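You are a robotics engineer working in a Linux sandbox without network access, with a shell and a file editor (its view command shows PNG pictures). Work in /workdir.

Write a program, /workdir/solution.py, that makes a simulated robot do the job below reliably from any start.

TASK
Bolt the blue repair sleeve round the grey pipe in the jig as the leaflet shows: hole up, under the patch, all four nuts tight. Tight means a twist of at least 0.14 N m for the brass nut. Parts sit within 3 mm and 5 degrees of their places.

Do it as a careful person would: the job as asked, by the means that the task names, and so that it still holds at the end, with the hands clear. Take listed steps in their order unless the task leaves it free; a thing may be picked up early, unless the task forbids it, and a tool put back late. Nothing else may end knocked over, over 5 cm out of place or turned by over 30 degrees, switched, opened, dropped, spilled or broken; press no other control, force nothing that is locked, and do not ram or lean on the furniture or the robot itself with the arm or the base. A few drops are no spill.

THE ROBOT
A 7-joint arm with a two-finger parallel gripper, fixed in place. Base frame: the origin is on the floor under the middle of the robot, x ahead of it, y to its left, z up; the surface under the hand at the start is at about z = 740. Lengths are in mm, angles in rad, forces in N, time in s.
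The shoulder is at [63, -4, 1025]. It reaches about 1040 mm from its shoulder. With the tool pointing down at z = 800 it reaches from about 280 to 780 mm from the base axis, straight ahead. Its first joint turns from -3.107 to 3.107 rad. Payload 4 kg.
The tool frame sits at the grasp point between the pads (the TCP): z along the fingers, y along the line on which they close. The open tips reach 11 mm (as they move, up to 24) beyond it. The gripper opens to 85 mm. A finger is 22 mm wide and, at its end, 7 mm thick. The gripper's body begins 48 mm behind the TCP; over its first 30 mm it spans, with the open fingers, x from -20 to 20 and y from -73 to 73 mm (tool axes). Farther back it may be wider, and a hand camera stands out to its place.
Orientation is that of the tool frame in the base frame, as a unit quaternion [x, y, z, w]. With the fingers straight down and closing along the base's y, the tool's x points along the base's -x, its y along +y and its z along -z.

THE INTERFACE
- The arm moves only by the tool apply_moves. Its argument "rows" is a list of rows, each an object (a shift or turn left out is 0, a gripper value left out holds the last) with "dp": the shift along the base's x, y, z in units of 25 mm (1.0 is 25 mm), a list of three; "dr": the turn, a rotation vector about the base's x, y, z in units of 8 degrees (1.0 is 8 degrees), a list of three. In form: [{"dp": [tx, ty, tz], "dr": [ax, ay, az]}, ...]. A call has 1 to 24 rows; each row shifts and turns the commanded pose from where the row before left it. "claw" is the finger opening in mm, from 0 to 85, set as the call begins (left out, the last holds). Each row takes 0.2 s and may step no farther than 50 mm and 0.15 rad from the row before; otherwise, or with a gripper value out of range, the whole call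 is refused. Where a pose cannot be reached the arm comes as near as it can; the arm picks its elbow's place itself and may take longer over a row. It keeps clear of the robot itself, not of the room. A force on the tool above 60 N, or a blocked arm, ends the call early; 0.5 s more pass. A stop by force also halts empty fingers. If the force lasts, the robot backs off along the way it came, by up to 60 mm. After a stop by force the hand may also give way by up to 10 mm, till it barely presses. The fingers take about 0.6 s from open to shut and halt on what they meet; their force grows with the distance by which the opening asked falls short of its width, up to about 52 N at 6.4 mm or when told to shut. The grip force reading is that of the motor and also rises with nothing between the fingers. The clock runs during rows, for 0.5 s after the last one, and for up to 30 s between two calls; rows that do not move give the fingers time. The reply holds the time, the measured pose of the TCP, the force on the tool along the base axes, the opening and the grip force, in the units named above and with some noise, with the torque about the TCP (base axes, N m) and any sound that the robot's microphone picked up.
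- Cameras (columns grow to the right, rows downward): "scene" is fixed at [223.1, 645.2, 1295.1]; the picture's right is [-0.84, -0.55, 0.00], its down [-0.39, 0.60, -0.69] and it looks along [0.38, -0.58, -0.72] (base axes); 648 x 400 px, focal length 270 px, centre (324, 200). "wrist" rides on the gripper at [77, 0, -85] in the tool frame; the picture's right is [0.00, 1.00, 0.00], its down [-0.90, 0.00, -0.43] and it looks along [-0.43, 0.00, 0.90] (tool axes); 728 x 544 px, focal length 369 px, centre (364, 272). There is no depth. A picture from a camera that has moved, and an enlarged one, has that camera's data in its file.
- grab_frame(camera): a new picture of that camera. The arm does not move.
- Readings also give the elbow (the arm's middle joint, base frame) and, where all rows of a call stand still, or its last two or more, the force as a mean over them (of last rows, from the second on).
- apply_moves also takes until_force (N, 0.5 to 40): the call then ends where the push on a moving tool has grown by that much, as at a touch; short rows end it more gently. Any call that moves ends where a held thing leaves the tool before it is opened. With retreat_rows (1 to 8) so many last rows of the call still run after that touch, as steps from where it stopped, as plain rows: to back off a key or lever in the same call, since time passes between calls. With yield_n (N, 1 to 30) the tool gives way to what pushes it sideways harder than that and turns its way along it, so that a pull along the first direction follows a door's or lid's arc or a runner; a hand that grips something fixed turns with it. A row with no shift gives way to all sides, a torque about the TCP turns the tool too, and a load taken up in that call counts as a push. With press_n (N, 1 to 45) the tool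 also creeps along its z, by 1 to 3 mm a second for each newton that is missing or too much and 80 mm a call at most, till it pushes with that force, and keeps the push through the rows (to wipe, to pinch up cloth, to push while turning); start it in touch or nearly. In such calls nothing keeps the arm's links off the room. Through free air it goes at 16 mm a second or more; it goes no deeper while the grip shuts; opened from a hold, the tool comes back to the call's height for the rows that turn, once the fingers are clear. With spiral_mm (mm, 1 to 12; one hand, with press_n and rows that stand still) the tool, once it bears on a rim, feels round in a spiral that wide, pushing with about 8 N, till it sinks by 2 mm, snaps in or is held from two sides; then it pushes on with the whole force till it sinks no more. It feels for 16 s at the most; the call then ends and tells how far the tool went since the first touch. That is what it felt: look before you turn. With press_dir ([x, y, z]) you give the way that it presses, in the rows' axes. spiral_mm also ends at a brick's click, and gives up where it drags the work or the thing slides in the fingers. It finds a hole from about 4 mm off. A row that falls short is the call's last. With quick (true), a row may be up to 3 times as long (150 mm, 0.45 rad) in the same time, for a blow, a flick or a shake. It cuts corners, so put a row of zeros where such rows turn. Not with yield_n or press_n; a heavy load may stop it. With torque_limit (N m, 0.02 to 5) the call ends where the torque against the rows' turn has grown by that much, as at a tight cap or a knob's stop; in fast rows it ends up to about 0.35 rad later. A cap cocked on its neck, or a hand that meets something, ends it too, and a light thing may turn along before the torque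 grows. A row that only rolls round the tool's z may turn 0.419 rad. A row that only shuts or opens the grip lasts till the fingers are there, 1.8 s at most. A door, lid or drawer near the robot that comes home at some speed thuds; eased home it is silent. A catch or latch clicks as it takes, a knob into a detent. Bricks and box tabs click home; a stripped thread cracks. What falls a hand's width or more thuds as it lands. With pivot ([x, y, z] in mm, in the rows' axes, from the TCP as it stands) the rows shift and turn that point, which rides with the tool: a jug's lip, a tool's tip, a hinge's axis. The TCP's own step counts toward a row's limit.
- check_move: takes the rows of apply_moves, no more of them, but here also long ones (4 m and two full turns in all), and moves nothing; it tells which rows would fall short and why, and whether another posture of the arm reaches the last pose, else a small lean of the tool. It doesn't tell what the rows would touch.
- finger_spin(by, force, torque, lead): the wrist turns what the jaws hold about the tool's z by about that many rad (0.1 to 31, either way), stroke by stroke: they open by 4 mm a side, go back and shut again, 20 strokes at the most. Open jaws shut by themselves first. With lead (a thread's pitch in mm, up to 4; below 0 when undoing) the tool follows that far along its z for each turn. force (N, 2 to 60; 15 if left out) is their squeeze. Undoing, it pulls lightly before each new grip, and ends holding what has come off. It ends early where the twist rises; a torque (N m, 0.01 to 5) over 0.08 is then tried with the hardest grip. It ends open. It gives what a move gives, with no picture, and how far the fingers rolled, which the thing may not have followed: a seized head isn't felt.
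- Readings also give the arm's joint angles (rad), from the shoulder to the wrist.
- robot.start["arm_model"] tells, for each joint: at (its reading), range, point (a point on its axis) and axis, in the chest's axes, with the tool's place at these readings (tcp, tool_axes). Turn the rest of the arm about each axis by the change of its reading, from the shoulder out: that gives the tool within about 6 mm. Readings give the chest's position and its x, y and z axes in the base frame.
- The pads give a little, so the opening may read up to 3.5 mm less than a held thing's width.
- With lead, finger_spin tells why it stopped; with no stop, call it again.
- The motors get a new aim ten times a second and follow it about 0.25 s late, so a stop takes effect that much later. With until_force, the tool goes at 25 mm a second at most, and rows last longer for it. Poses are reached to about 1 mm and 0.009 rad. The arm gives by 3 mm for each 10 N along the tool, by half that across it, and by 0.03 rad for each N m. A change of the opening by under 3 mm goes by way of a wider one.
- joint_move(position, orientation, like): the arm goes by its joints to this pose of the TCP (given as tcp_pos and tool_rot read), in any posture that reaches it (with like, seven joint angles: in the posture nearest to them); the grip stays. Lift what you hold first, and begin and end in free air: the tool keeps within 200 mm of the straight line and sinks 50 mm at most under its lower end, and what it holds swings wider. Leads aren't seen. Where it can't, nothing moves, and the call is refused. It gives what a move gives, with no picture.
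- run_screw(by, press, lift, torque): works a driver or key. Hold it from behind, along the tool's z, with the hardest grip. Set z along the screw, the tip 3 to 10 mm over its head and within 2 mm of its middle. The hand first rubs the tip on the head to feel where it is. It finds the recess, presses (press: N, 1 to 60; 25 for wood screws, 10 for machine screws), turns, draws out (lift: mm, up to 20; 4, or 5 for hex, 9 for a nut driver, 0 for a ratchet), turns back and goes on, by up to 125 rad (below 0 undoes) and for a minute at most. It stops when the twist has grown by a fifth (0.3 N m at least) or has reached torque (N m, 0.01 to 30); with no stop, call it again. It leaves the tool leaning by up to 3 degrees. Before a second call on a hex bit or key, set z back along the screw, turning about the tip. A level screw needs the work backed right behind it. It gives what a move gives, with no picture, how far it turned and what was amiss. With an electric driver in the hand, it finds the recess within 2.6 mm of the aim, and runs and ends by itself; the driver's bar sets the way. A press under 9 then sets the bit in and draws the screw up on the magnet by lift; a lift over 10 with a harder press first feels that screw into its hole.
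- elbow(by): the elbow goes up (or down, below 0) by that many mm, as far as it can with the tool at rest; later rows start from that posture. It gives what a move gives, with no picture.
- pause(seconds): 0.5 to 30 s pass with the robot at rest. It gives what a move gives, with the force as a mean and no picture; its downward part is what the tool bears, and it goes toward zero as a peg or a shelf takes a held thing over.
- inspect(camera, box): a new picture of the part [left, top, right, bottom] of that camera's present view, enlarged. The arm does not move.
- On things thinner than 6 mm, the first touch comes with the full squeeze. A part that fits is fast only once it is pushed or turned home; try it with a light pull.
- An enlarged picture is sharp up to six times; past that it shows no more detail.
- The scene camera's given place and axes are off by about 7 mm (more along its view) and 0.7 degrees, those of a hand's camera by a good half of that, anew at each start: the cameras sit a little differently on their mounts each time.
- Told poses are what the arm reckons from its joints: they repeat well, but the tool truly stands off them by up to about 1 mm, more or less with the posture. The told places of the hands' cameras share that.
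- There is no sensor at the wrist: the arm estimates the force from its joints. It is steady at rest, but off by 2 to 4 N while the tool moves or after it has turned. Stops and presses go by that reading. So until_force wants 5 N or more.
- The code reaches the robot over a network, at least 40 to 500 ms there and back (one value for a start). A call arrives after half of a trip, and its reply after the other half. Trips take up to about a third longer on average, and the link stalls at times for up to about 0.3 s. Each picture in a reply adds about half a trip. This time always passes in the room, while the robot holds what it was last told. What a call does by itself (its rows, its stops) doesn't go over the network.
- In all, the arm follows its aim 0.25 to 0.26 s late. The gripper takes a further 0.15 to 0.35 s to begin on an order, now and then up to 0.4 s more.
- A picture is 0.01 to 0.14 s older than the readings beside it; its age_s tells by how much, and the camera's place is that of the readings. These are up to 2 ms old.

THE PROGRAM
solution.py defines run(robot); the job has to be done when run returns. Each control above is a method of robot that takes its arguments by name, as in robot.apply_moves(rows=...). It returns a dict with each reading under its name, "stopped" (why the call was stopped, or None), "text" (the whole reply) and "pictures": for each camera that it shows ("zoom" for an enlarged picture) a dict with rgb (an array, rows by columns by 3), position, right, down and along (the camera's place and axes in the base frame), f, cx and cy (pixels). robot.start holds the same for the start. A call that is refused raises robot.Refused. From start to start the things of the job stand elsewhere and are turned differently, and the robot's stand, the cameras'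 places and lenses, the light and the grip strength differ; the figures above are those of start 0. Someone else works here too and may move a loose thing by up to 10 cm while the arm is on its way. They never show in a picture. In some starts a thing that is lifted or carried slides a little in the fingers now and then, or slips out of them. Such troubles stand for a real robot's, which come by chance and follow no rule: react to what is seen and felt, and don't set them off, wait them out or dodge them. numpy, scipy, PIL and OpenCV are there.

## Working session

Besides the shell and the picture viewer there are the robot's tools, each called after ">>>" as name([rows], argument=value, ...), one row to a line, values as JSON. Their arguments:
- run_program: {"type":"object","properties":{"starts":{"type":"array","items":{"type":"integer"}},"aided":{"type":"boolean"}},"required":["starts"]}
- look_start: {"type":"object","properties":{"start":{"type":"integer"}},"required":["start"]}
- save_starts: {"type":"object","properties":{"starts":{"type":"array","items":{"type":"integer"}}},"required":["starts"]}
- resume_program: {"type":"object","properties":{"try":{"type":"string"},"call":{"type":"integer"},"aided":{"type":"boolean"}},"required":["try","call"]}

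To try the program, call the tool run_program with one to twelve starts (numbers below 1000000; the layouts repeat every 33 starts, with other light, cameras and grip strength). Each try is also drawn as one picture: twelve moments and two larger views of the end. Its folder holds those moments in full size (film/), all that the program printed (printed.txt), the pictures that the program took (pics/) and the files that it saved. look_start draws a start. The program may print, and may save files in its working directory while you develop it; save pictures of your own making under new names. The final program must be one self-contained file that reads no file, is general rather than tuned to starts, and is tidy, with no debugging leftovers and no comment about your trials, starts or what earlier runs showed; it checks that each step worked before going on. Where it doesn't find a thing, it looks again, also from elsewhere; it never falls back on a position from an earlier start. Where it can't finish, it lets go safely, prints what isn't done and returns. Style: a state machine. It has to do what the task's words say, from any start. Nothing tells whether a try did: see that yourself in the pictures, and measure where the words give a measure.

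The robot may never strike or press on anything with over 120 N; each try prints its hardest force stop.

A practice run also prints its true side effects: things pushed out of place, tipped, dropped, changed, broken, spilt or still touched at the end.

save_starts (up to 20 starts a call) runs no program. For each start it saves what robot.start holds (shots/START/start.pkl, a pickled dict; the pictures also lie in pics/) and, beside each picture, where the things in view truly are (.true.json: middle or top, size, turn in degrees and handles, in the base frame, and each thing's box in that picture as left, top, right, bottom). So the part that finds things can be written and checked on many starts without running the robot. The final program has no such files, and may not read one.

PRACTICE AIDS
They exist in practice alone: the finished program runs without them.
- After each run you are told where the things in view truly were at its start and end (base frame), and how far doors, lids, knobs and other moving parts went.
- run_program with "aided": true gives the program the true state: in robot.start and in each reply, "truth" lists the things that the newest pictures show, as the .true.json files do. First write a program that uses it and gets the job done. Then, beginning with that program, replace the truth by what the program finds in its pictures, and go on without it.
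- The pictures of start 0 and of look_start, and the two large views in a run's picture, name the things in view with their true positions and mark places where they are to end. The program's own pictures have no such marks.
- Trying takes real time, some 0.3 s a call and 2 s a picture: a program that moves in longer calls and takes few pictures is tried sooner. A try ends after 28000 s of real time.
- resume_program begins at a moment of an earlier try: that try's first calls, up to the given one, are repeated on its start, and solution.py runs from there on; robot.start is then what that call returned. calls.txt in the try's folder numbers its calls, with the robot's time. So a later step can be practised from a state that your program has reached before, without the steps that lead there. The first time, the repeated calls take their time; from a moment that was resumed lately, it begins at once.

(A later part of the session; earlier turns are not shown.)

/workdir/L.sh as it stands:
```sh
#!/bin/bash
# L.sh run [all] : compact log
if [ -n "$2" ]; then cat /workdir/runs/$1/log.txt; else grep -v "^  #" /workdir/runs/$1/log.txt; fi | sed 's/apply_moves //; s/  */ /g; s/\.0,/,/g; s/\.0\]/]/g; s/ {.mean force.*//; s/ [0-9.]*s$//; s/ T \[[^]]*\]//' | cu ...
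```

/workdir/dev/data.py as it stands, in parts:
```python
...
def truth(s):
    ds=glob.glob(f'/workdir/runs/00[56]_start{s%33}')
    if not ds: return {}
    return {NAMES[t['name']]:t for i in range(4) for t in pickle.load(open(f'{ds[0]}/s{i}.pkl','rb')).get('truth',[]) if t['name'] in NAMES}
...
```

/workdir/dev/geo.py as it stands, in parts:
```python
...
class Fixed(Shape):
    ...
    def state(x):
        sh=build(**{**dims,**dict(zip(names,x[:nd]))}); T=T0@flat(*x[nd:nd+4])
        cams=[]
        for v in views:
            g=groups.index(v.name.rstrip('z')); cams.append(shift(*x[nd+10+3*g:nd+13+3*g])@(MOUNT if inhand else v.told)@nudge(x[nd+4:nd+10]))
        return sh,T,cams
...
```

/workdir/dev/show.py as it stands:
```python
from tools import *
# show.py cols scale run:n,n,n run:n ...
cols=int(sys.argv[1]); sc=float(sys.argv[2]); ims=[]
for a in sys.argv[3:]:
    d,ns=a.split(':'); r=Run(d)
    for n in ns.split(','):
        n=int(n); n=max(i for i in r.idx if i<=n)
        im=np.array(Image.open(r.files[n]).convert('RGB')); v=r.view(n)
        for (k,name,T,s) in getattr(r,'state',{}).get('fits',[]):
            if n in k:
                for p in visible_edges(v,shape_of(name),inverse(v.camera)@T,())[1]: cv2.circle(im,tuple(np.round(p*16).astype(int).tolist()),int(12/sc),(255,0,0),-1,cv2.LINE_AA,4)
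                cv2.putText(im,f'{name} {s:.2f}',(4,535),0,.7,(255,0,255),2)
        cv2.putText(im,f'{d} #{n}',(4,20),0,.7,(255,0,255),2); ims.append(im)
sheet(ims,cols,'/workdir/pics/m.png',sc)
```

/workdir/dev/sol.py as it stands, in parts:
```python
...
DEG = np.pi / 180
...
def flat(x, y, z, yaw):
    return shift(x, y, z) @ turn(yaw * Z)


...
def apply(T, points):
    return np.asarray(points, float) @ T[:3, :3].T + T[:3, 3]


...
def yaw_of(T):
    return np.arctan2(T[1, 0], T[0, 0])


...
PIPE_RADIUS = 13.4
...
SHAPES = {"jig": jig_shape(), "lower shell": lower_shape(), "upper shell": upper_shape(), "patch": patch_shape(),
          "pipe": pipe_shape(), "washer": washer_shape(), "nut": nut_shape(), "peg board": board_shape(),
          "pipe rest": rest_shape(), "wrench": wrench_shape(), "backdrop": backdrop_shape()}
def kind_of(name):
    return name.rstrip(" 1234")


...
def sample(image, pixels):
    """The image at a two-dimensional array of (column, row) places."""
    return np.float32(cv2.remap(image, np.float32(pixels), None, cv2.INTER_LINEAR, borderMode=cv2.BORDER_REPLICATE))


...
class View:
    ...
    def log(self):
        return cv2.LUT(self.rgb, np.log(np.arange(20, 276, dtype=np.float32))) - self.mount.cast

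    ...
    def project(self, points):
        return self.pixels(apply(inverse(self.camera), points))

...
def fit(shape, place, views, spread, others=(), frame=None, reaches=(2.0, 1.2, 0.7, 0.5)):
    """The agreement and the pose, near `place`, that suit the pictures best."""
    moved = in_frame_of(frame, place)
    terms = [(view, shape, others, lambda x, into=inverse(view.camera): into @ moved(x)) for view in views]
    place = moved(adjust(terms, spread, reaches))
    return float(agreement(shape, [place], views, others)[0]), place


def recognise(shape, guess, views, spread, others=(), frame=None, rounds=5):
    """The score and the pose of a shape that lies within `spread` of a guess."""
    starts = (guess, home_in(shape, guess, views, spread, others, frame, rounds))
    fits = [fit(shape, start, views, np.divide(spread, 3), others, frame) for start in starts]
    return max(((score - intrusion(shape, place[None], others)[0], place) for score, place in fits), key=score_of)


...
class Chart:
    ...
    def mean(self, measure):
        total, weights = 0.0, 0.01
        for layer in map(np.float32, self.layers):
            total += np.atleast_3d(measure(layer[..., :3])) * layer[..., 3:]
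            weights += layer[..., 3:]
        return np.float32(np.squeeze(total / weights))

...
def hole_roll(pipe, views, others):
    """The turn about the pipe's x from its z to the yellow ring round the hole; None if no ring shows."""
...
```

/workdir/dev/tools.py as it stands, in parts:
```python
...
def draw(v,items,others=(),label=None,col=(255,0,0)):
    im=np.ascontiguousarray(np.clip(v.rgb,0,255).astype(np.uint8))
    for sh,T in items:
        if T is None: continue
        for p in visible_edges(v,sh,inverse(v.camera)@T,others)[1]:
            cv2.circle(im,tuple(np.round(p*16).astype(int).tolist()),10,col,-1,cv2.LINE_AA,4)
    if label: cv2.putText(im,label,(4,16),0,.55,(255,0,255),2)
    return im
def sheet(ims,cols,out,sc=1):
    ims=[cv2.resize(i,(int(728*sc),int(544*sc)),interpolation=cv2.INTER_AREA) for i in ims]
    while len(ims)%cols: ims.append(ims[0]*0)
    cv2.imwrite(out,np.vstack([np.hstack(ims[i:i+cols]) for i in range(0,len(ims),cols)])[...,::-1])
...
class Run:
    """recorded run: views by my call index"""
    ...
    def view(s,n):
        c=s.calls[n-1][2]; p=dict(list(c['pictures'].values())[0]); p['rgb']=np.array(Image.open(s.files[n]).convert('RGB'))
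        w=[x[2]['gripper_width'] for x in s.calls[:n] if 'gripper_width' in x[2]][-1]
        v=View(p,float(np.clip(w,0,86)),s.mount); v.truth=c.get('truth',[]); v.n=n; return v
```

```bash
cd /workdir && cat > dev/sc.py <<'E'
import glob,re,sys,numpy as np,collections
S=collections.defaultdict(list)
for f in [f for a in sys.argv[1:] for f in glob.glob(f'/workdir/runs/{a}*/log.txt')]:
    for l in open(f):
        m=re.match(r'(CONFIRM|EXAMINE) ([a-z ]+?)(?: \d)? (?:True|False) (\S+)',l)
        if m: S[m[2],m[1]].append(float(m[3]))
        m=re.match(r'(HOLD)\S* ([a-z ]+?)(?: \d)? \[([^\]]*)\]',l)
        if m and m[3]: S[m[2],m[1]].append(max(map(float,m[3].split())))
for k in sorted(S): v=np.sort(S[k]); print(k,len(v),v[:8],np.median(v))
E
python3 dev/sc.py 010; grep -h "^HOLD" runs/010_*/log.txt | python3 -c "
import sys,re,numpy as np
for l in sys.stdin:
    m=re.search(r'moved \[([^\]]*)\] \[([^\]]*)\]',l)
    if m:
        a,b=[np.array(x.split(),float) for x in m.groups()]
        if abs(a).max()>1.6 or abs(b).max()>3: print(re.sub(' +',' ',l)[:170])
"; ./L.sh 010_start41 1 | sed -n '/#160 /,/#169 /p' | cut -c1-190; cd dev;  python3 show.py 4 0.5 010_start41:57,168,171,176
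```

```text
('lower shell', 'CONFIRM') 73 [0.3  0.32 0.33 0.33 0.34 0.34 0.34 0.36] 0.48
('lower shell', 'EXAMINE') 11 [0.55 0.58 0.59 0.59 0.6  0.61 0.63 0.63] 0.61
('lower shell', 'HOLD') 30 [0.57 0.57 0.58 0.59 0.59 0.59 0.6  0.6 ] 0.635
('nut', 'CONFIRM') 220 [0.09 0.11 0.13 0.14 0.15 0.15 0.16 0.35] 0.7
('nut', 'EXAMINE') 9 [0.29 0.34 0.49 0.53 0.54 0.66 0.67 0.68] 0.54
('nut', 'HOLD') 102 [0.58 0.63 0.63 0.63 0.65 0.65 0.65 0.66] 0.7
('patch', 'CONFIRM') 31 [0.4  0.51 0.56 0.59 0.63 0.63 0.64 0.65] 0.69
('patch', 'EXAMINE') 16 [0.16 0.17 0.32 0.53 0.55 0.57 0.57 0.59] 0.59
('patch', 'HOLD') 45 [0.63 0.64 0.65 0.66 0.67 0.67 0.67 0.68] 0.77
('peg board', 'EXAMINE') 2 [0.64 0.65] 0.645
('pipe', 'CONFIRM') 82 [0.47 0.47 0.49 0.49 0.5  0.5  0.51 0.51] 0.66
('pipe', 'EXAMINE') 12 [0.33 0.45 0.5  0.53 0.53 0.55 0.57 0.58] 0.56
('pipe', 'HOLD') 146 [0.42 0.47 0.48 0.48 0.48 0.48 0.49 0.49] 0.68
('upper shell', 'CONFIRM') 18 [0.46 0.52 0.53 0.55 0.55 0.55 0.59 0.6 ] 0.615
('upper shell', 'EXAMINE') 10 [0.6  0.61 0.62 0.63 0.63 0.64 0.66 0.67] 0.635
('upper shell', 'HOLD') 27 [0.57 0.57 0.58 0.58 0.59 0.6  0.6  0.6 ] 0.67
('washer', 'CONFIRM') 72 [0.49 0.5  0.5  0.53 0.54 0.54 0.54 0.54] 0.595
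('washer', 'HOLD') 116 [0.56 0.57 0.58 0.59 0.59 0.59 0.59 0.6 ] 0.65
HOLD pipe [0.68 0.68] moved [-2.34 0.24 1.28] [-0.08 0.11 0.12] [552.6 228.7 781.2] yaw 89.8 tilt 79.8 truth [553.0, 228.0, 781.0] 90 tilt 131 d=0.8 #92 0.7s

HOLD patch [0.69 0.74] moved [-0.07 -0.07 0. ] [ 0.17 -9.73 0.21] [552.8 231.8 774.7] yaw 89.9 tilt 9.8 truth [554.0, 231.0, 783.0] -90 tilt 0 d=1.5 #161 0.9s

HOLD washer 1 [0.61 0.58] moved [ 2.46 0.47 -2. ] [-1.38 1.56 1.53] [374.3 178.1 769.7] yaw -109.8 tilt 2.0 truth [376.0, 177.0, 768.0] -118 tilt 1 d=2.0 #189 0.3s

HOLD washer 2 [0.63 0.61] moved [ 1.37 0.41 -1.96] [-1.33 1.68 -1.51] [389.5 214.9 769.6] yaw -101.9 tilt 2.1 truth [392.0, 215.0, 768.0] -112 tilt 1 d=2.5 #210 0.3s

HOLD washer 3 [0.64 0.63] moved [ 1.28 0.17 -1.91] [-0.06 1.86 -1.42] [404.3 251.8 769.2] yaw -110.2 tilt 1.8 truth [406.0, 251.0, 767.0] -112 tilt 0 d=1.8 #226 0.3s

HOLD washer 3 [0.62 0.62] moved [-0.47 -0.03 0.32] [-0.15 4.63 -1.57] [524.9 213.9 804.6] yaw -118.4 tilt 4.6 truth [527.0, 213.0, 804.0] -127 tilt 4 d=2.3 #232 0.5s

HOLD washer 4 [0.59 0.6 ] moved [ 1.01 -0.69 -1.3 ] [1.4 1.57 3.42] [419.0 288.6 769.2] yaw -117.5 tilt 2.0 truth [421.0, 288.0, 768.0] -112 tilt 2 d=2.1 #247 0.4s

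HOLD patch [0.67 0.67] moved [-2.07 0.27 2.24] [-0.65 -2.74 0.35] [704.5 279.8 780.6] yaw 89.6 tilt 2.9 truth [705.0, 280.0, 790.0] -90 tilt 6 d=0.5 #203 0.9s

HOLD patch [0.68 0.67] moved [-1.9 0.2 2.06] [-1.37 -2.45 0.23] [704.6 280.2 780.6] yaw 89.7 tilt 2.8 truth [704.0, 281.0, 790.0] -90 tilt 9 d=1.0 #217 1.1s

HOLD nut 4 [0.67 0.67] moved [-0.59 -0.12 2.02] [ 0.45 0.33 -0.94] [478.0 358.2 771.8] yaw -178.4 tilt 0.7 truth [478.0, 357.0, 771.0] -89 tilt 1 d=1.2 #424 0.3s

HOLD washer 1 [0.65 0.62] moved [ 0.95 0.41 -1.43] [-1.19 1.31 -3.42] [549.3 169.3 769.7] yaw -20.6 tilt 1.7 truth [548.0, 167.0, 768.0] -94 tilt 2 d=2.6 #157 0.3s

HOLD washer 2 [0.66 0.66] moved [ 1.31 0.54 -1.8 ] [-0.81 1.42 0.58] [552.1 209.4 770.0] yaw 175.1 tilt 1.5 truth [551.0, 207.0, 768.0] -100 tilt 2 d=2.7 #173 0.3s

HOLD washer 3 [0.67 0.62] moved [ 1.17 0.11 -1.95] [-1.5 1.87 -0.81] [554.4 249.5 770.3] yaw -93.5 tilt 2.2 truth [554.0, 246.0, 768.0] -103 tilt 2 d=3.5 #189 0.3s

HOLD washer 4 [0.68 0.68] moved [ 1.54 0.69 -1.81] [-1.4 1.35 0.66] [557.9 289.8 769.7] yaw -179.7 tilt 1.8 truth [557.0, 287.0, 768.0] -99 tilt 1 d=3.0 #205 0.4s

HOLD nut 3 [0.72 0.72] moved [-1.51 -0.46 2.25] [ 0.12 0.02 -0.17] [515.7 251.1 772.4] yaw -64.2 tilt 0.2 truth [514.0, 250.0, 771.0] -94 tilt 0 d=2.0 #274 0.4s

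HOLD nut 4 [0.7 0.68] moved [-0.67 -0.58 2.45] [ 0.42 0.34 -0.43] [518.2 291.7 772.2] yaw -123.8 tilt 0.4 truth [517.0, 290.0, 771.0] -94 tilt 1 d=2.1 #295 0.4s

HOLD washer 4 [0.65 0.66] moved [ 0.58 -0.06 -1.26] [ 0.29 1.52 -3.43] [498.7 374.6 768.6] yaw -75.2 tilt 1.4 truth [498.0, 373.0, 767.0] -72 tilt 0 d=1.8 #217 0.4s

HOLD lower shell [0.57 0.57] moved [ 1.79 -0.73 0.19] [-0.26 1.12 -0.02] [383.1 75.8 736.7] yaw 166.2 tilt 1.2 truth [382.0, 76.0, 766.0] 166 tilt 0 d=1.2 #89 0.5s

HOLD pipe [0.55 0.72] moved [ 5.27 0.42 -21.24] [ 0.32 -13.95 -0.39] [555.5 228.0 790.4] yaw -89.7 tilt 13.8 truth [554.0, 231.0, 772.0] 90 tilt 8 d=3.3 #111 0.8s

HOLD pipe [0.68 0.68] moved [-0.81 0.32 8.94] [-0.46 0.61 0.13] [554.7 228.7 787.3] yaw -89.9 tilt 13.1 truth [554.0, 230.0, 778.0] 90 tilt 8 d=1.5 #113 0.6s

HOLD pipe [0.71 0.71] moved [ 2.52 -0.72 0.31] [0.81 1.11 0.41] [556.1 229.2 771.1] yaw -90.0 tilt 0.9 truth [555.0, 233.0, 773.0] 90 tilt 9 d=4.0 #116 0.7s

HOLD pipe [0.62 0.68] moved [ 1.72 -0.58 4.16] [-1.34 1.18 -0.01] [556.6 229.4 768.4] yaw -90.1 tilt 1.3 truth [555.0, 235.0, 779.0] 90 tilt 10 d=5.8 #121 0.8s

HOLD pipe [0.68 0.71] moved [ 3.46 0.46 -2.69] [-1.16 1.08 -0.15] [555.6 229.6 773.1] yaw -90.0 tilt 1.5 truth [555.0, 237.0, 781.0] 90 tilt 11 d=7.4 #131 0.8s

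HOLD pipe [0.67 0.67] moved [ 2.74 -0.07 2.39] [0.49 1.45 0.12] [555.4 229.6 770.8] yaw -89.9 tilt 1.9 truth [554.0, 240.0, 781.0] 90 tilt 12 d=10.5 #136 0.7s

HOLD pipe [0.47 0.51] moved [ 3.31 0.25 -4.05] [-0. 0.3 0.42] [555.0 228.2 773.9] yaw -89.4 tilt 0.4 truth [554.0, 240.0, 780.0] 91 tilt 11 d=11.8 #145 0.7s

HOLD pipe [0.52 0.57] moved [ 1.76 0.18 -2.06] [ 1.33 -2.29 -0.43] [555.3 229.8 776.0] yaw -89.1 tilt 2.8 truth [554.0, 242.0, 780.0] 90 tilt 11 d=12.2 #161 0.8s

HOLD pipe [0.56 0.69] moved [-10.26 0.08 -0.28] [ 0.41 -4.62 0.42] [557.2 242.5 778.1] yaw -90.5 tilt 5.3 truth [556.0, 245.0, 781.0] 89 tilt 9 d=2.8 #171 0.7s

HOLD pipe [0.68 0.68] moved [ 3.12 -0.14 3.58] [ 0.93 -3.98 0.04] [553.5 229.3 781.9] yaw -89.9 tilt 4.4 truth [552.0, 236.0, 785.0] 90 tilt 8 d=6.9 #176 0.7s

HOLD upper shell [0.67 0.67] moved [ 0.45 -0.02 3.11] [0.06 0.54 0.04] [555.7 234.1 810.1] yaw 89.8 tilt 0.4 truth [555.0, 232.0, 824.0] -90 tilt 0 d=2.2 #236 0.9s

HOLD washer 1 [0.63 0.59] moved [ 1.15 0. -1.77] [ 1.2 1.97 -3.17] [420.4 187.9 765.9] yaw -98.3 tilt 2.1 truth [419.0, 186.0, 768.0] -88 tilt 2 d=2.4 #249 0.4s

HOLD washer 3 [0.65 0.65] moved [ 0.87 0.16 -2.4 ] [-0.52 2.45 3.03] [417.2 267.8 766.6] yaw -86.5 tilt 2.4 truth [416.0, 266.0, 768.0] -102 tilt 1 d=2.2 #281 0.4s

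HOLD washer 4 [0.7 0.67] moved [ 1.05 -0.03 -1.95] [-1.07 2.63 1.3 ] [415.9 307.0 766.5] yaw -82.5 tilt 2.8 truth [415.0, 306.0, 768.0] -88 tilt 1 d=1.4 #297 0.4s

HOLD washer 2 [0.67 0.66] moved [ 1.34 0.15 -1.54] [-1.12 1.36 -3.43] [463.4 153.5 769.0] yaw -104.9 tilt 1.8 truth [465.0, 152.0, 768.0] -87 tilt 1 d=2.2 #185 0.4s

HOLD washer 4 [0.68 0.69] moved [ 0.67 -0.03 -1.3 ] [-1.13 1.51 -3.43] [460.8 233.1 769.1] yaw -87.7 tilt 1.9 truth [462.0, 231.0, 768.0] -88 tilt 1 d=2.4 #217 0.3s

HOLD pipe [0.58 0.69] moved [ 4.27 0.02 -21.2 ] [ -0.39 -13.5 -0.1 ] [656.5 336.7 794.3] yaw -90.0 tilt 14.4 truth [656.0, 331.0, 772.0] 90 tilt 7 d=5.7 #80 0.7s

HOLD pipe [0.64 0.63] moved [ 1.29 -0.46 4.18] [0.89 1.14 0.07] [657.4 337.0 795.3] yaw -89.9 tilt 13.1 truth [657.0, 330.0, 778.0] 90 tilt 7 d=7.0 #82 0.6s

HOLD pipe [0.75 0.76] moved [0.63 0.01 5.6 ] [0.35 0.94 0.8 ] [655.9 334.3 772.8] yaw -90.3 tilt 4.5 truth [655.0, 328.0, 772.0] 90 tilt 5 d=6.3 #85 0.7s

HOLD patch [0.76 0.79] moved [0.03 0.17 0.75] [ 0.06 -5.37 -0.16] [679.2 603.5 738.8] yaw -1.2 tilt 5.4 truth [678.0, 602.0, 748.0] 179 tilt 0 d=1.9 #128 0.3s

HOLD washer 3 [0.62 0.66] moved [ 0.65 -0.18 -1.74] [ 0.08 1.79 -0.01] [550.0 392.9 769.5] yaw -41.0 tilt 1.7 truth [549.0, 390.0, 768.0] -86 tilt 1 d=3.1 #208 0.4s

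HOLD washer 4 [0.65 0.63] moved [ 0.78 0.3 -1.3 ] [-1.47 1.03 -3.36] [547.2 432.3 768.8] yaw -41.8 tilt 1.8 truth [547.0, 430.0, 768.0] -87 tilt 2 d=2.3 #224 0.4s

HOLD lower shell [0.64 0.64] moved [-0.61 0.11 0.88] [ 0.16 -3.28 -0.05] [703.6 229.9 769.4] yaw 89.9 tilt 3.3 truth [705.0, 230.0, 796.0] -90 tilt 3 d=1.4 #76 0.6s

HOLD washer 1 [0.66 0.6 ] moved [ 2.21 -0.55 -1.97] [ 0.95 1.71 -3.29] [551.8 255.2 769.2] yaw -147.4 tilt 1.9 truth [551.0, 257.0, 768.0] -97 tilt 2 d=2.0 #154 0.3s

HOLD washer 2 [0.66 0.65] moved [ 1.47 0.06 -1.78] [-0.33 1.37 2.45] [551.9 295.6 768.9] yaw -146.3 tilt 1.2 truth [551.0, 297.0, 768.0] -91 tilt 1 d=1.7 #170 0.3s

HOLD washer 3 [0.66 0.62] moved [ 1.32 0.48 -1.46] [-1.46 1.55 -3.43] [551.8 335.6 768.7] yaw -147.4 tilt 2.1 truth [551.0, 337.0, 768.0] -82 tilt 2 d=1.7 #191 0.3s

HOLD washer 4 [0.63 0.64] moved [ 0.96 0.13 -1.37] [-1.1 0.96 -3.43] [552.4 375.8 768.6] yaw -140.5 tilt 1.4 truth [552.0, 377.0, 768.0] -90 tilt 2 d=1.2 #207 0.4s

HOLD nut 1 [0.77 0.77] moved [-0.36 0.03 -1.72] [-0.42 -0.28 0.02] [673.3 248.2 821.4] yaw -134.9 tilt 0.7 truth [673.0, 249.0, 821.0] -105 tilt 1 d=0.8 #226 0.4s

 #160 {'rows': 4, 'until_force': 8} t 320.4 [554.4, 285.1, 792.6] F [-0.4, 0.1, 1.1] w 26.3 35.2 stopped in row 4: the force on the tool changed by as much as was asked; the commanded pose n
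 TEXT 
 #161 inspect [0, 0, 728, 544]
HOLD pipe [0.52 0.57] moved [ 1.76 0.18 -2.06] [ 1.33 -2.29 -0.43] [555.3 229.8 776] yaw -89.1 tilt 2.8 truth [554, 242, 780] 90 tilt 11 d=12.2 #161
 #162 {'rows': 3} t 322.5 [553.8, 285, 804.4] F [-1.7, -1.7, -0.9] w 26.3 35.4 
 #163 inspect [0, 0, 728, 544]
HOLD pipe [0.56 0.56] moved [ 0.38 -0.07 0.01] [-0. -0.01 0.01] [554.7 229.3 787] yaw -89.6 tilt 3.1 truth [553, 242, 791] 90 tilt 11 d=12.8 #163
 #164 {'rows': 1} t 324.2 [554.2, 289.3, 801.7] F [-0.9, -1.2, 0.8] w 26.3 35.9 
 #165 {'rows': 4, 'until_force': 8} t 325.7 [553.9, 290.2, 793.5] F [-1.1, 1, -1.2] w 26.3 35.6 stopped in row 4: the force on the tool changed by as much as was asked; the commanded pose no
 TEXT 
 #166 inspect [0, 0, 728, 544]
HOLD pipe [0.56 0.55] moved [-0.08 -0.18 0.02] [ 0. -0.02 -0.21] [554.2 234.2 778.8] yaw -89.9 tilt 0.4 truth [553, 247, 782] 89 tilt 9 d=12.9 #166
 #167 {'rows': 3} t 327.9 [553.6, 290.2, 803.4] F [-0.1, 0.6, -1.6] w 26.3 35.4 
 #168 inspect [0, 0, 728, 544]
HOLD pipe [0.57 0.56] moved [-0.17 0.03 0.02] [-0. -0.02 0.05] [554.0 234.1 788.4] yaw -89.9 tilt 0.4 truth [553, 247, 791] 89 tilt 9 d=12.9 #168
 #169 {'rows': 1} t 329.5 [556.3, 287.7, 802.5] F [-0.4, 1.3, -1.8] w 26.3 36.2 
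```

View /workdir/pics/m.png

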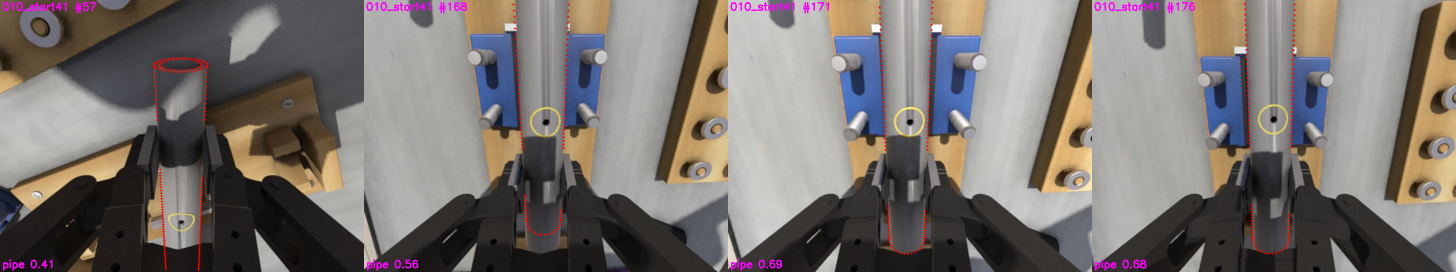

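```bash
cd /workdir/dev
cat > bias.py <<'E'
from tools import *
import collections
TN={'studded lower shell':('lower shell',26.2),'arched upper shell':('upper shell',10.3),'rubber patch':('patch',9),'thick washer':('washer',0),'brass nut':('nut',0)}
D=collections.defaultdict(list)
for d in sorted(glob.glob(f'/workdir/runs/{sys.argv[1]}*')):
    if d.endswith('010_start41'): continue
    r=Run(d); J=r.state['places']['jig'][:3,3]; off=J-[round((J[0]-5)/50)*50+5,round((J[1]-30)/50)*50+30,740]
    for ns,name,T,sc in r.state['fits']:
        c=r.calls[ns[-1]-1][2]; pre=[x[2] for x in r.calls[:ns[-1]] if 'tool_rot' in x[2]][-1]; R=Rotation.from_quat(pre['tool_rot']).as_matrix()
        ts=[np.array(t['centre'])-[0,0,TN[t['name']][1]] for t in c['truth'] if TN.get(t['name'],[0])[0]==kind_of(name)]
        if not ts or sc<.45 or len(ns)>1: continue
        e=min((T[:3,3]-off-t for t in ts),key=np.linalg.norm)
        held=pre['gripper_force']>6
        D[kind_of(name),'held' if held else 'free','jig' if np.linalg.norm(T[:2,3]-J[:2])<50 else 'away'].append(R.T@e)
for k in sorted(D): print(k,len(D[k]),np.mean(D[k],0),np.std(D[k],0))
E
python3 bias.py 010; python3 show.py 4 0.5 010_start34:189,192,232 010_start36:203,209,217 010_start33:195 010_start38:176
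```

```text
('lower shell', 'free', 'away') 9 [-0.22  0.09  0.12] [0.43 0.34 0.3 ]
('lower shell', 'free', 'jig') 31 [-0.14  0.09  0.02] [0.47 0.47 0.14]
('lower shell', 'held', 'away') 9 [-0.31  0.17  0.27] [0.44 0.39 0.26]
('lower shell', 'held', 'jig') 18 [-0.06  0.26  0.27] [0.49 0.47 0.33]
('nut', 'free', 'away') 32 [ 0.18  0.08 -0.03] [0.46 0.31 0.79]
('nut', 'free', 'jig') 178 [0.15 0.01 0.19] [0.46 0.49 0.37]
('nut', 'held', 'away') 32 [0.12 0.11 0.05] [0.5  0.42 0.29]
('nut', 'held', 'jig') 64 [0.14 0.06 0.12] [0.52 0.45 0.37]
('patch', 'free', 'away') 11 [-0.02 -0.06  0.22] [0.63 0.39 0.48]
('patch', 'free', 'jig') 17 [ 0.44 -0.03 -0.97] [0.3  0.25 0.48]
('patch', 'held', 'away') 12 [-0.31 -0.04  0.34] [0.59 0.3  0.28]
('patch', 'held', 'jig') 30 [-0.25 -0.08  0.39] [0.65 0.48 0.66]
('upper shell', 'free', 'away') 8 [-0.22  0.16 -0.16] [0.35 0.25 0.29]
('upper shell', 'free', 'jig') 8 [ 0.01 -0.1  -0.32] [0.41 0.36 0.1 ]
('upper shell', 'held', 'away') 8 [-0.17 -0.05  0.98] [0.31 0.31 0.16]
('upper shell', 'held', 'jig') 16 [-0.2  -0.2   0.51] [0.48 0.34 0.33]
('washer', 'free', 'away') 32 [-0.07 -0.03 -0.25] [0.32 0.26 0.09]
('washer', 'free', 'jig') 32 [ 0.24 -0.12 -0.98] [0.25 0.3  0.12]
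('washer', 'held', 'away') 32 [ 0.88 -0.11 -0.91] [0.46 0.32 0.41]
('washer', 'held', 'jig') 72 [ 0.92 -0.18 -1.09] [0.55 0.36 0.4 ]
```

View /workdir/pics/m.png

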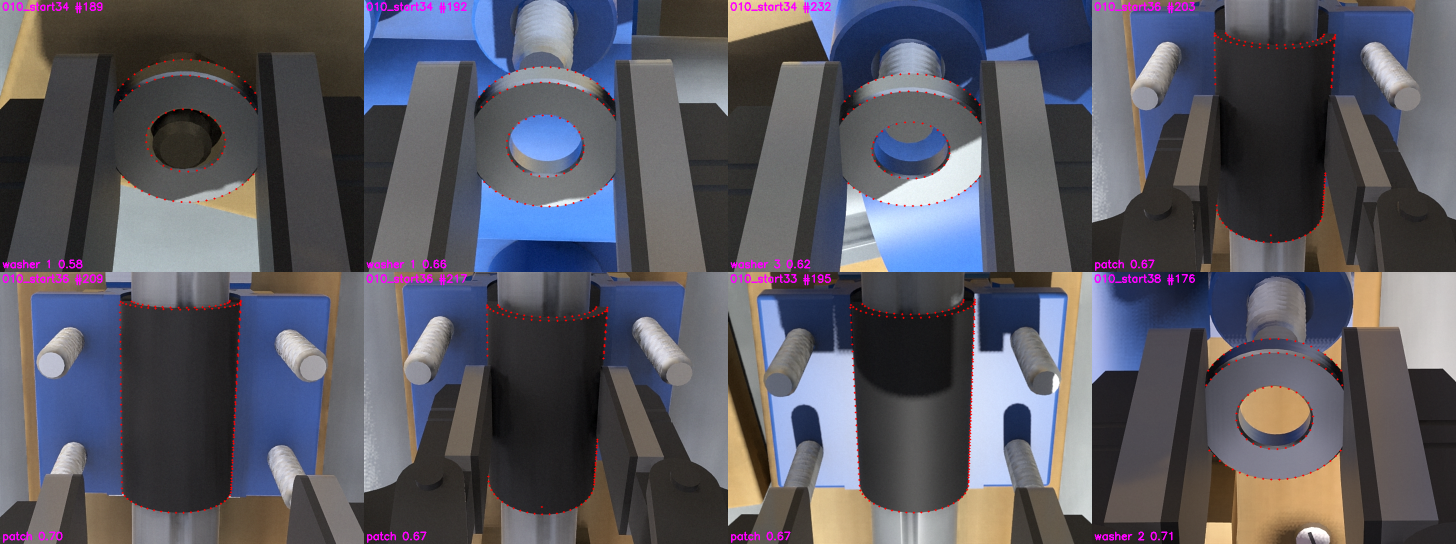

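```bash
cd /workdir && for s in 33 34 36 38 39 40 41 44 48 53; do echo -n "$s: "; sed -n '/===== patch/,/===== washers/p' runs/010_start$s/log.txt | grep -E "^(PLAN|HOLD|CONFIRM|EXAMINE) patch" | python3 -c "
import sys,re
for l in sys.stdin:
    if l.startswith('PLAN'): m=re.search(r' w (\S+) .*cost (\d+)',l); print('P'+(m[1]+'/'+m[2] if m else '-'),end=' ')
    else: t=re.findall(r'tilt (\S+)',l); print(l[0]+':'+'|'.join(t),end=' ')
print()"; done; grep -h ROLL runs/010_start{41,48,36}/log.txt | sed 's/truth.*tilt//; s/ d=.*//' | tr '\n' ';'
```

```text
33: P56/0 C:0.0|0 P56/0 H:1.0|0 H:0.2|1 H:0.2|1 C:3.5|1 P32/14 C:3.5|1 P32/14 H:3.4|1 H:0.2|5 H:0.2|5 C:7.4|1 P56/8 
34: P56/0 C:0.0|0 P56/0 H:0.2|1 H:0.2|0 H:9.8|0 C:2.8|3 
36: P32/61 C:2.1|0 P32/61 H:1.9|2 H:0.0|4 H:0.0|4 C:6.4|1 P32/26 C:6.4|1 P32/26 H:6.5|1 H:2.9|6 H:0.2|5 C:6.5|1 P32/26 C:6.5|1 P32/26 H:6.5|2 H:2.8|9 H:0.2|7 C:5.6|1 P56/8 C:5.6|1 E:0.0|1 P32/14 C:0.0|1 P32/14 H:0.1|2 H:1.1|1 H:0.2|3 C:6.3|1 E:0.0|1 
38: P56/0 C:0.0|0 P56/0 H:0.1|0 H:0.5|1 H:1.2|0 C:1.4|2 
39: P56/0 C:0.0|0 P56/0 H:0.2|0 H:0.2|0 H:0.2|0 C:1.1|0 
40: E:0.0|0 P56/0 C:0.0|0 P56/0 H:0.1|0 H:0.3|0 H:0.2|0 C:2.3|2 
41: P56/0 C:0.0|0 P56/0 H:0.1|0 H:0.2|0 H:0.7|0 C:1.1|0 
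44: P56/0 C:0.0|0 P56/0 H:0.1|0 H:0.1|0 H:0.2|0 C:2.4|1 
48: P- P56/100 C:0.0|0 P- P56/100 H:5.4|0 H:0.2|5 H:0.3|5 C:0.4|0 P56/0 C:0.4|0 P56/0 H:1.2|0 H:0.3|1 H:0.2|1 C:0.2|2 
53: P56/0 C:0.0|0 P56/0 H:0.3|0 H:0.4|0 H:0.2|0 C:2.4|3 
ROLL -1.3  7;ROLL 6.4  7;ROLL -3.0  1;ROLL 1.3  3;ROLL None  104;ROLL None  154;ROLL None  156;ROLL None  106;ROLL -61.1  55;ROLL -9.8  6;ROLL -0.4  4;
```

```bash
cd /workdir/dev && export OMP_NUM_THREADS=1 OPENBLAS_NUM_THREADS=1 && cat > t_roll.py <<'E'
from tools import *
import re
ims=[]
for d in sorted(glob.glob(f'/workdir/runs/{sys.argv[1]}*')):
    r=Run(d); r.mount.cast=r.state['cast']; L=open(d+'/log.txt').read().split('\n'); out=d[-2:]+':'
    P=[n for n in r.state['notes'] if n[0]=='hole_up'][0][2]; lo=P['places']['lower shell']; seat=flat(*lo[:2,3],P['level']+32.4,yaw_of(lo)); oth=[(SHAPES[k],P['places'][k]) for k in('jig','lower shell')]
    for i,l in enumerate(L):
        if l.startswith('ROLL') and 'None' not in l:
            n=int(re.search(r'#(\d+)',L[i-1])[1]); v=r.view(n); t=[t for t in v.truth if 'grey pipe' in t['name']][0]
            sc,T=recognise(SHAPES['pipe'],seat,[v],(0,3,0.3,0,0,0.02),oth)
            out+=f' [{l.split()[1]} -> {hole_roll(T,[v],oth)/DEG:.1f} ({sc:.2f}) true {t["tilt"]}]'
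    ims.append(draw(v,[(SHAPES['pipe'],T)],oth,d[-2:]))
    last={t['name']:t['tilt'] for n in r.idx for t in r.calls[n-1][2]['truth']}
    print(out,'END pipe',last['holed grey pipe'],'patch',last['rubber patch'])
sheet(ims[:8],4,'/workdir/pics/m.png',.5)
E
python3 t_roll.py 010
```

```text
Traceback (most recent call last):
  File "/workdir/dev/t_roll.py", line 11, in <module>
    out+=f' [{l.split()[1]} -> {hole_roll(T,[v],oth)/DEG:.1f} ({sc:.2f}) true {t["tilt"]}]'
                                ~~~~~~~~~~~~~~~~~~~~^~~~
TypeError: unsupported operand type(s) for /: 'NoneType' and 'float'
```

View /workdir/pics/m.png

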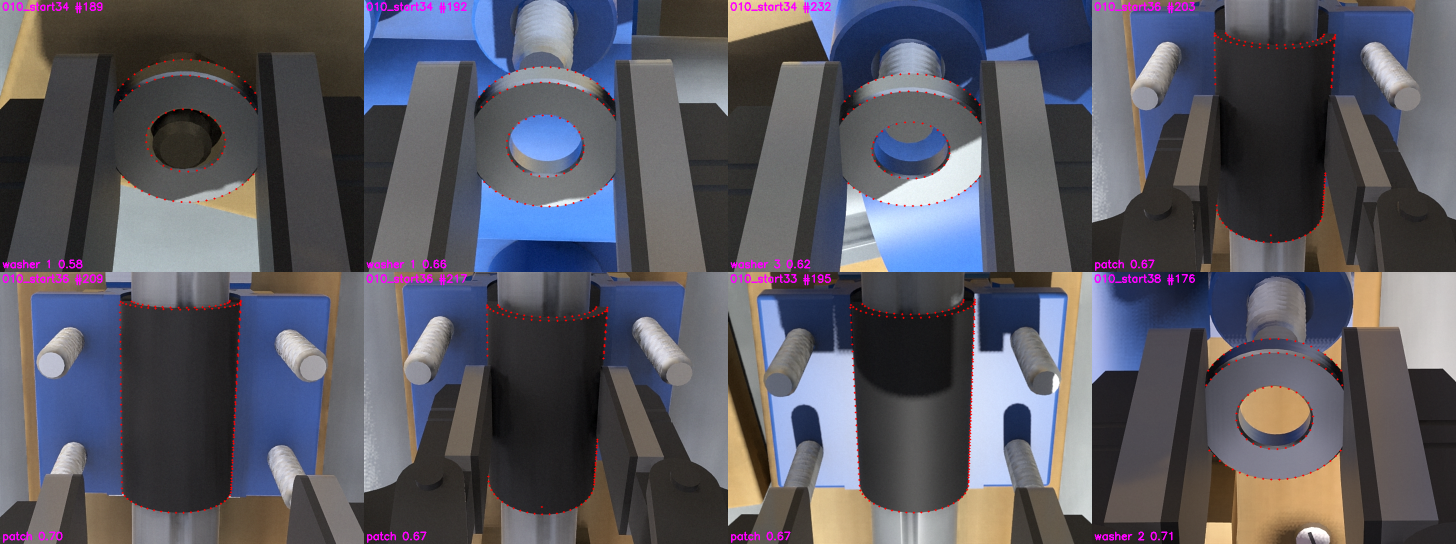

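```bash
cd /workdir/dev && export OMP_NUM_THREADS=1 OPENBLAS_NUM_THREADS=1 && sed -i 's|{hole_roll(T,\[v\],oth)/DEG:.1f}|{(hole_roll(T,[v],oth) or np.nan)/DEG:.1f}|' t_roll.py && python3 t_roll.py 010
```

```text
Traceback (most recent call last):
  File "/workdir/dev/t_roll.py", line 13, in <module>
    last={t['name']:t['tilt'] for n in r.idx for t in r.calls[n-1][2]['truth']}
                    ~^^^^^^^^
KeyError: 'tilt'
```

View /workdir/pics/m.png

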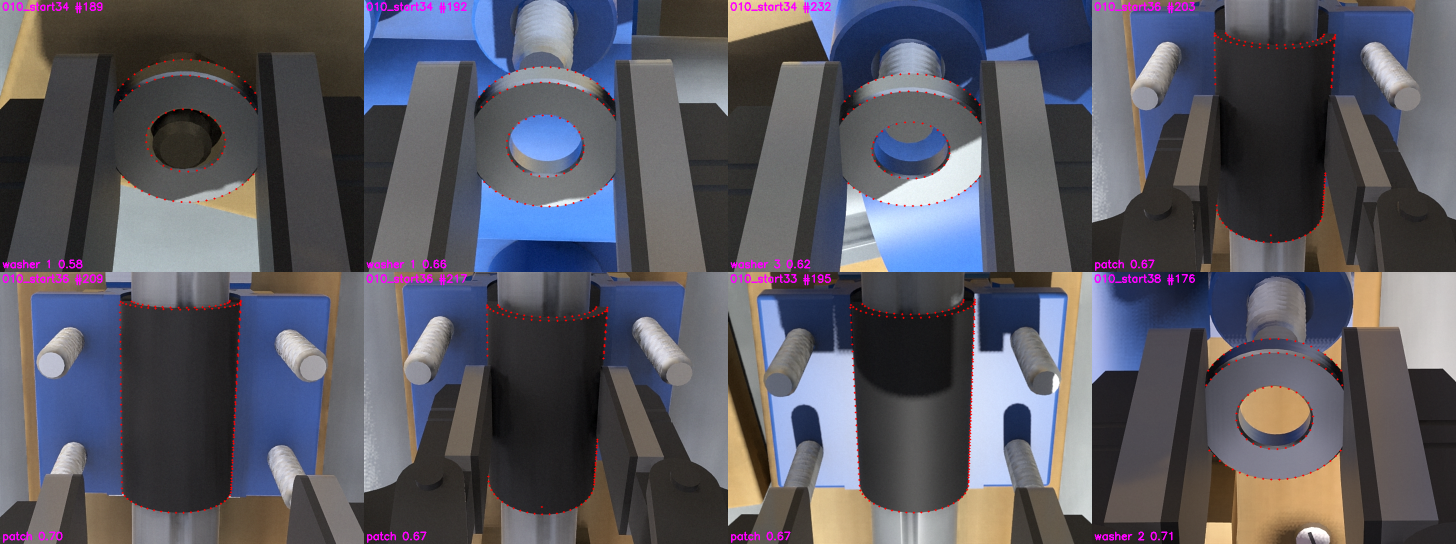

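```bash
cd /workdir/dev && export OMP_NUM_THREADS=1 OPENBLAS_NUM_THREADS=1 && sed -i "s|last={t\['name'\]:t\['tilt'\]|last={t['name']:t.get('tilt')|" t_roll.py && python3 t_roll.py 010
```

```text
33: [-95.3 -> nan (0.73) true 102] [-29.5 -> -32.9 (0.77) true 31] [2.1 -> -2.1 (0.67) true 2] [-1.3 -> -3.0 (0.75) true 3] END pipe 6 patch 1
34: [-56.0 -> -69.7 (0.52) true 53] [3.8 -> 3.0 (0.66) true 3] [0.4 -> -0.4 (0.63) true 0] END pipe 8 patch 1
36: [-61.1 -> -72.3 (0.59) true 55] [-9.8 -> -6.4 (0.82) true 6] [-0.4 -> 3.8 (0.68) true 4] END pipe 8 patch 2
38: [-7.3 -> -8.1 (0.64) true 8] [-3.0 -> -2.1 (0.74) true 2] [-1.3 -> -0.4 (0.59) true 0] END pipe 8 patch 1
39: [38.1 -> 38.9 (0.71) true 37] [-3.0 -> -0.4 (0.71) true 0] [-0.4 -> 3.0 (0.70) true 3] END pipe 8 patch 1
40: [-10.7 -> -8.1 (0.74) true 7] [-0.4 -> 1.3 (0.82) true 1] END pipe 8 patch 2
41: [-1.3 -> -6.4 (0.82) true 7] END pipe 7 patch 1
44: [97.1 -> nan (0.70) true 97] [16.7 -> 17.5 (0.68) true 18] [-2.1 -> -0.4 (0.73) true 1] [1.3 -> 2.1 (0.68) true 2] END pipe 8 patch 0
48: [6.4 -> 6.4 (0.80) true 7] [-3.0 -> -1.3 (0.71) true 1] [1.3 -> 2.1 (0.65) true 3] END pipe 8 patch 0
53: [-3.0 -> -2.1 (0.63) true 2] [0.4 -> -16.7 (0.58) true 0] END pipe 8 patch 0
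```

```bash
cd /workdir/dev && python3 - <<'E'
from tools import *
for d in ('010_start33','010_start34','010_start38','010_start40','010_start53'):
    r=Run(d); ev={n[1]:n[0] for n in r.state['notes']}; last=None; out=d; on=False
    for n,(f,kw,c) in enumerate(r.calls,1):
        clock=c.get('clock',None) or clock if n>1 else 0
        if n in ev: 
            on=on or ev[n]=='hole_up'
            if on: out+=f' <{ev[n]} {clock:.0f}>'
        for t in c.get('truth',[]):
            if 'grey pipe' in t['name'] and t['tilt']!=last and on: last=t['tilt']; out+=f' {last}@{clock:.0f}'
    print(out)
print([t for t in r.calls[r.idx[-1]-1][2]['truth'] if 'grey pipe' in t['name']])
print(sorted((t['tilt'],t['centre'][2]) for s in range(21) for t in [__import__('data').truth(s).get('pipe')] if t))
E
```

```text
010_start33 <hole_up 193> 117@193 173@219 172@245 102@250 32@282 31@288 32@304 2@307 1@327 3@330 <patch 340> 4@377 5@380 6@383 <recover 393> <recover 395> <recover 396> <recover 397> <recover 398> <end 399>
010_start34 <hole_up 186> 149@186 131@205 133@210 53@231 3@256 4@275 0@278 <patch 287> 1@309 <upper_shell 314> <washers 346> 0@364 1@438 <nuts 439> 2@521 7@593 8@617 7@696 9@826 8@888 7@1017 8@1080 7@1188 <tighten 1190> 8@1229 <finish 1271> 7@1338 8@1339 7@1348 8@1349 <end 1357>
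010_start38 <hole_up 172> 8@172 9@184 2@186 3@204 0@206 <patch 215> 1@240 <upper_shell 242> <washers 271> 2@311 1@330 2@332 <nuts 360> 8@442 7@559 8@620 7@693 8@732 <recover 732> <nuts 734> 7@766 8@826 7@957 8@1090 <recover 1090> <nuts 1092> <tighten 1145> <finish 1225> 7@1236 8@1238 7@1243 8@1244 7@1264 8@1268 7@1300 8@1302 <end 1316>
010_start40 <hole_up 229> 7@229 10@240 1@243 <patch 252> 2@313 <upper_shell 315> <washers 340> <nuts 428> 7@508 8@580 7@608 8@627 7@818 8@952 7@988 8@1009 7@1071 8@1144 <tighten 1183> 7@1240 <finish 1262> 8@1274 7@1276 8@1278 7@1341 8@1342 7@1344 8@1351 <end 1357>
010_start53 <hole_up 247> 2@247 1@265 0@273 <patch 279> <upper_shell 309> <washers 342> 1@402 <nuts 466> 8@553 7@669 8@759 7@833 <recover 833> <nuts 836> 8@891 7@980 <recover 980> <nuts 983> 8@1102 7@1128 8@1189 <tighten 1308> 7@1351 8@1375 <finish 1402> 7@1413 8@1416 <end 1457>
[{'name': 'holed grey pipe', 'centre': [705.0, 232.0, 772.0], 'size': [200.0, 27.0, 27.0], 'yaw': -90.0, 'tilt': 8, 'foot_top_z': [757.0, 787.0]}]
[(0, 770.0), (0, 770.0), (1, 753.0), (7, 753.0), (7, 768.0), (11, 753.0), (11, 753.0), (11, 753.0), (11, 753.0), (19, 756.0), (23, 763.0), (38, 756.0), (52, 763.0), (83, 753.0), (97, 758.0), (104, 753.0), (113, 753.0), (149, 753.0), (176, 757.0)]
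```

View /workdir/pics/m.png

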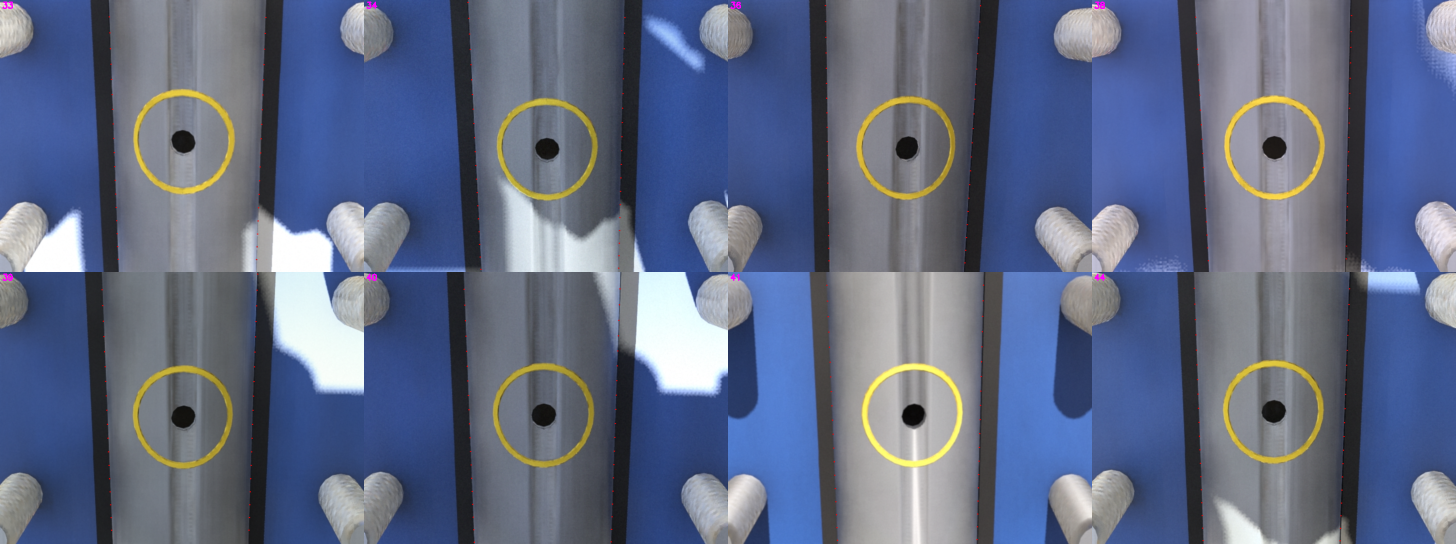

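```bash
cd /workdir/dev && python3 - <<'E'
from tools import *
import re
ims=[]
for d in ('010_start34','010_start44','010_start39'):
    r=Run(d); L=open(r.d+'/log.txt').read().split('\n')
    for i,l in enumerate(L):
        if l.startswith('ROLL'):
            n=int(re.search(r'#(\d+)',L[i-1])[1]); v=r.view(n); t=[t for t in v.truth if 'grey pipe' in t['name']][0]
            if t['tilt']>10: ims.append(draw(v,[],label=f'{d} {t["tilt"]}'))
r=Run('010_start34'); ims.append(draw(r.view([ns[-1] for ns,name,T,sc in r.state['fits'] if name=='pipe'][-1]),[]))
sheet(ims[:8],4,'/workdir/pics/m.png',.5)
E
```

```text
(no output)
```

View /workdir/pics/m.png

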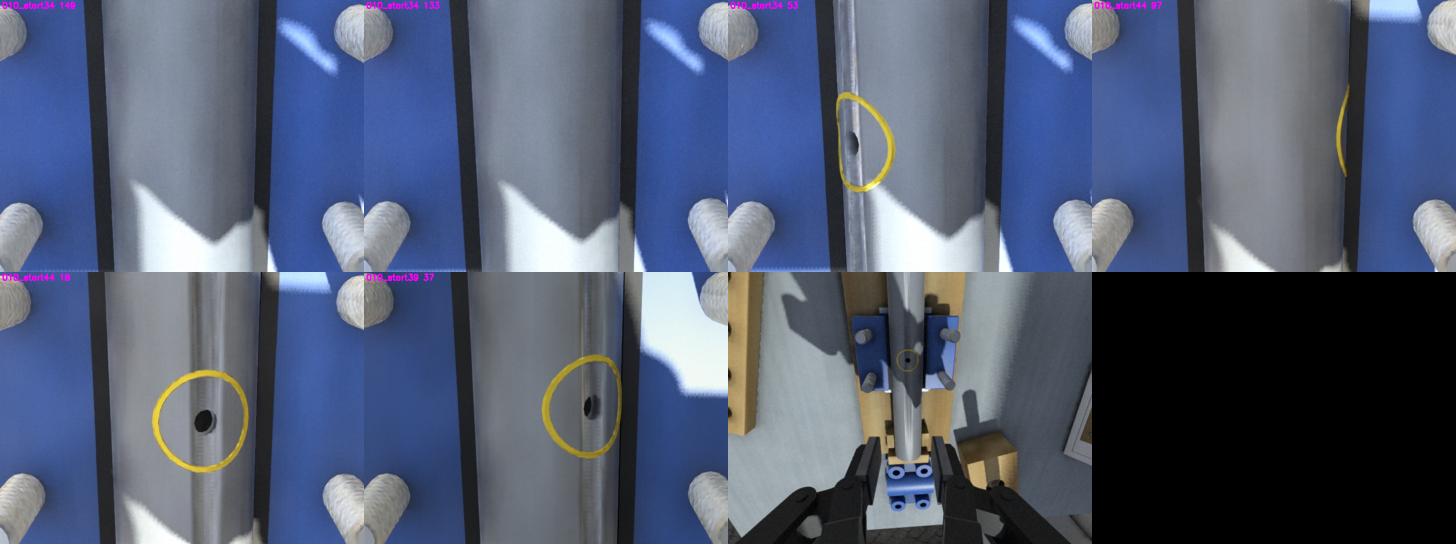

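```bash
cd /workdir/dev && export OMP_NUM_THREADS=1 OPENBLAS_NUM_THREADS=1 && cat > t_seam.py <<'E'
from tools import *
import re
def cases(run):
  for d in sorted(glob.glob(f'/workdir/runs/{run}*')):
    r=Run(d); r.mount.cast=r.state['cast']; L=open(d+'/log.txt').read().split('\n')
    P=[n for n in r.state['notes'] if n[0]=='hole_up'][0][2]; lo=P['places']['lower shell']; seat=flat(*lo[:2,3],P['level']+32.4,yaw_of(lo)); oth=[(SHAPES[k],P['places'][k]) for k in('jig','lower shell')]
    for i,l in enumerate(L):
        if l.startswith('ROLL') and 'None' not in l:
            n=int(re.search(r'#(\d+)',L[i-1])[1]); v=r.view(n); t=[t for t in v.truth if 'grey pipe' in t['name']][0]
            if t['tilt']<25:
                sc,T=fit(SHAPES['pipe'],seat,[v],(0,1,0.1,0,0,0.005),oth); yield d[-2:],v,T,oth,t['tilt']
if __name__=='__main__':
    rows=[];Pf=[]
    for d,v,T,oth,tt in cases('010'):
        a=hole_roll(T,[v],oth); print(d,round(a/DEG,1),tt,end='; ')
        x,roll=np.meshgrid(np.arange(-18,18,.25),a+np.arange(-40,40.1,.5)*DEG)
        pts=apply(T,np.dstack([x,-PIPE_RADIUS*np.sin(roll),PIPE_RADIUS*np.cos(roll)])); im=sample(v.log,v.project(pts)).mean(2)
        p=np.median(np.diff(im,axis=0),axis=1); Pf.append(p)
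    Pf=np.array(Pf); np.save('/tmp/seam.npy',Pf)
    im=np.hstack([128+np.cumsum(Pf,1)*300-np.cumsum(Pf,1)[:,80:81]*300,128+Pf*4000]); cv2.imwrite('/workdir/pics/m.png',cv2.resize(np.clip(im,0,255).astype(np.uint8),None,fx=4,fy=20,interpolation=cv2.INTER_NEAREST))
E
python3 t_seam.py
```

```text
33 -2.1 2; 33 -3.0 3; 34 3.0 3; 34 -0.4 0; 36 -6.4 6; 36 3.8 4; 38 -8.1 8; 38 -2.1 2; 38 -0.4 0; 39 -1.3 0; 39 3.0 3; 40 -8.1 7; 40 1.3 1; 41 -6.4 7; 44 17.5 18; 44 -0.4 1; 44 2.1 2; 48 6.4 7; 48 -1.3 1; 48 2.1 3; 53 -2.1 2; 53 1.3 0; 
```

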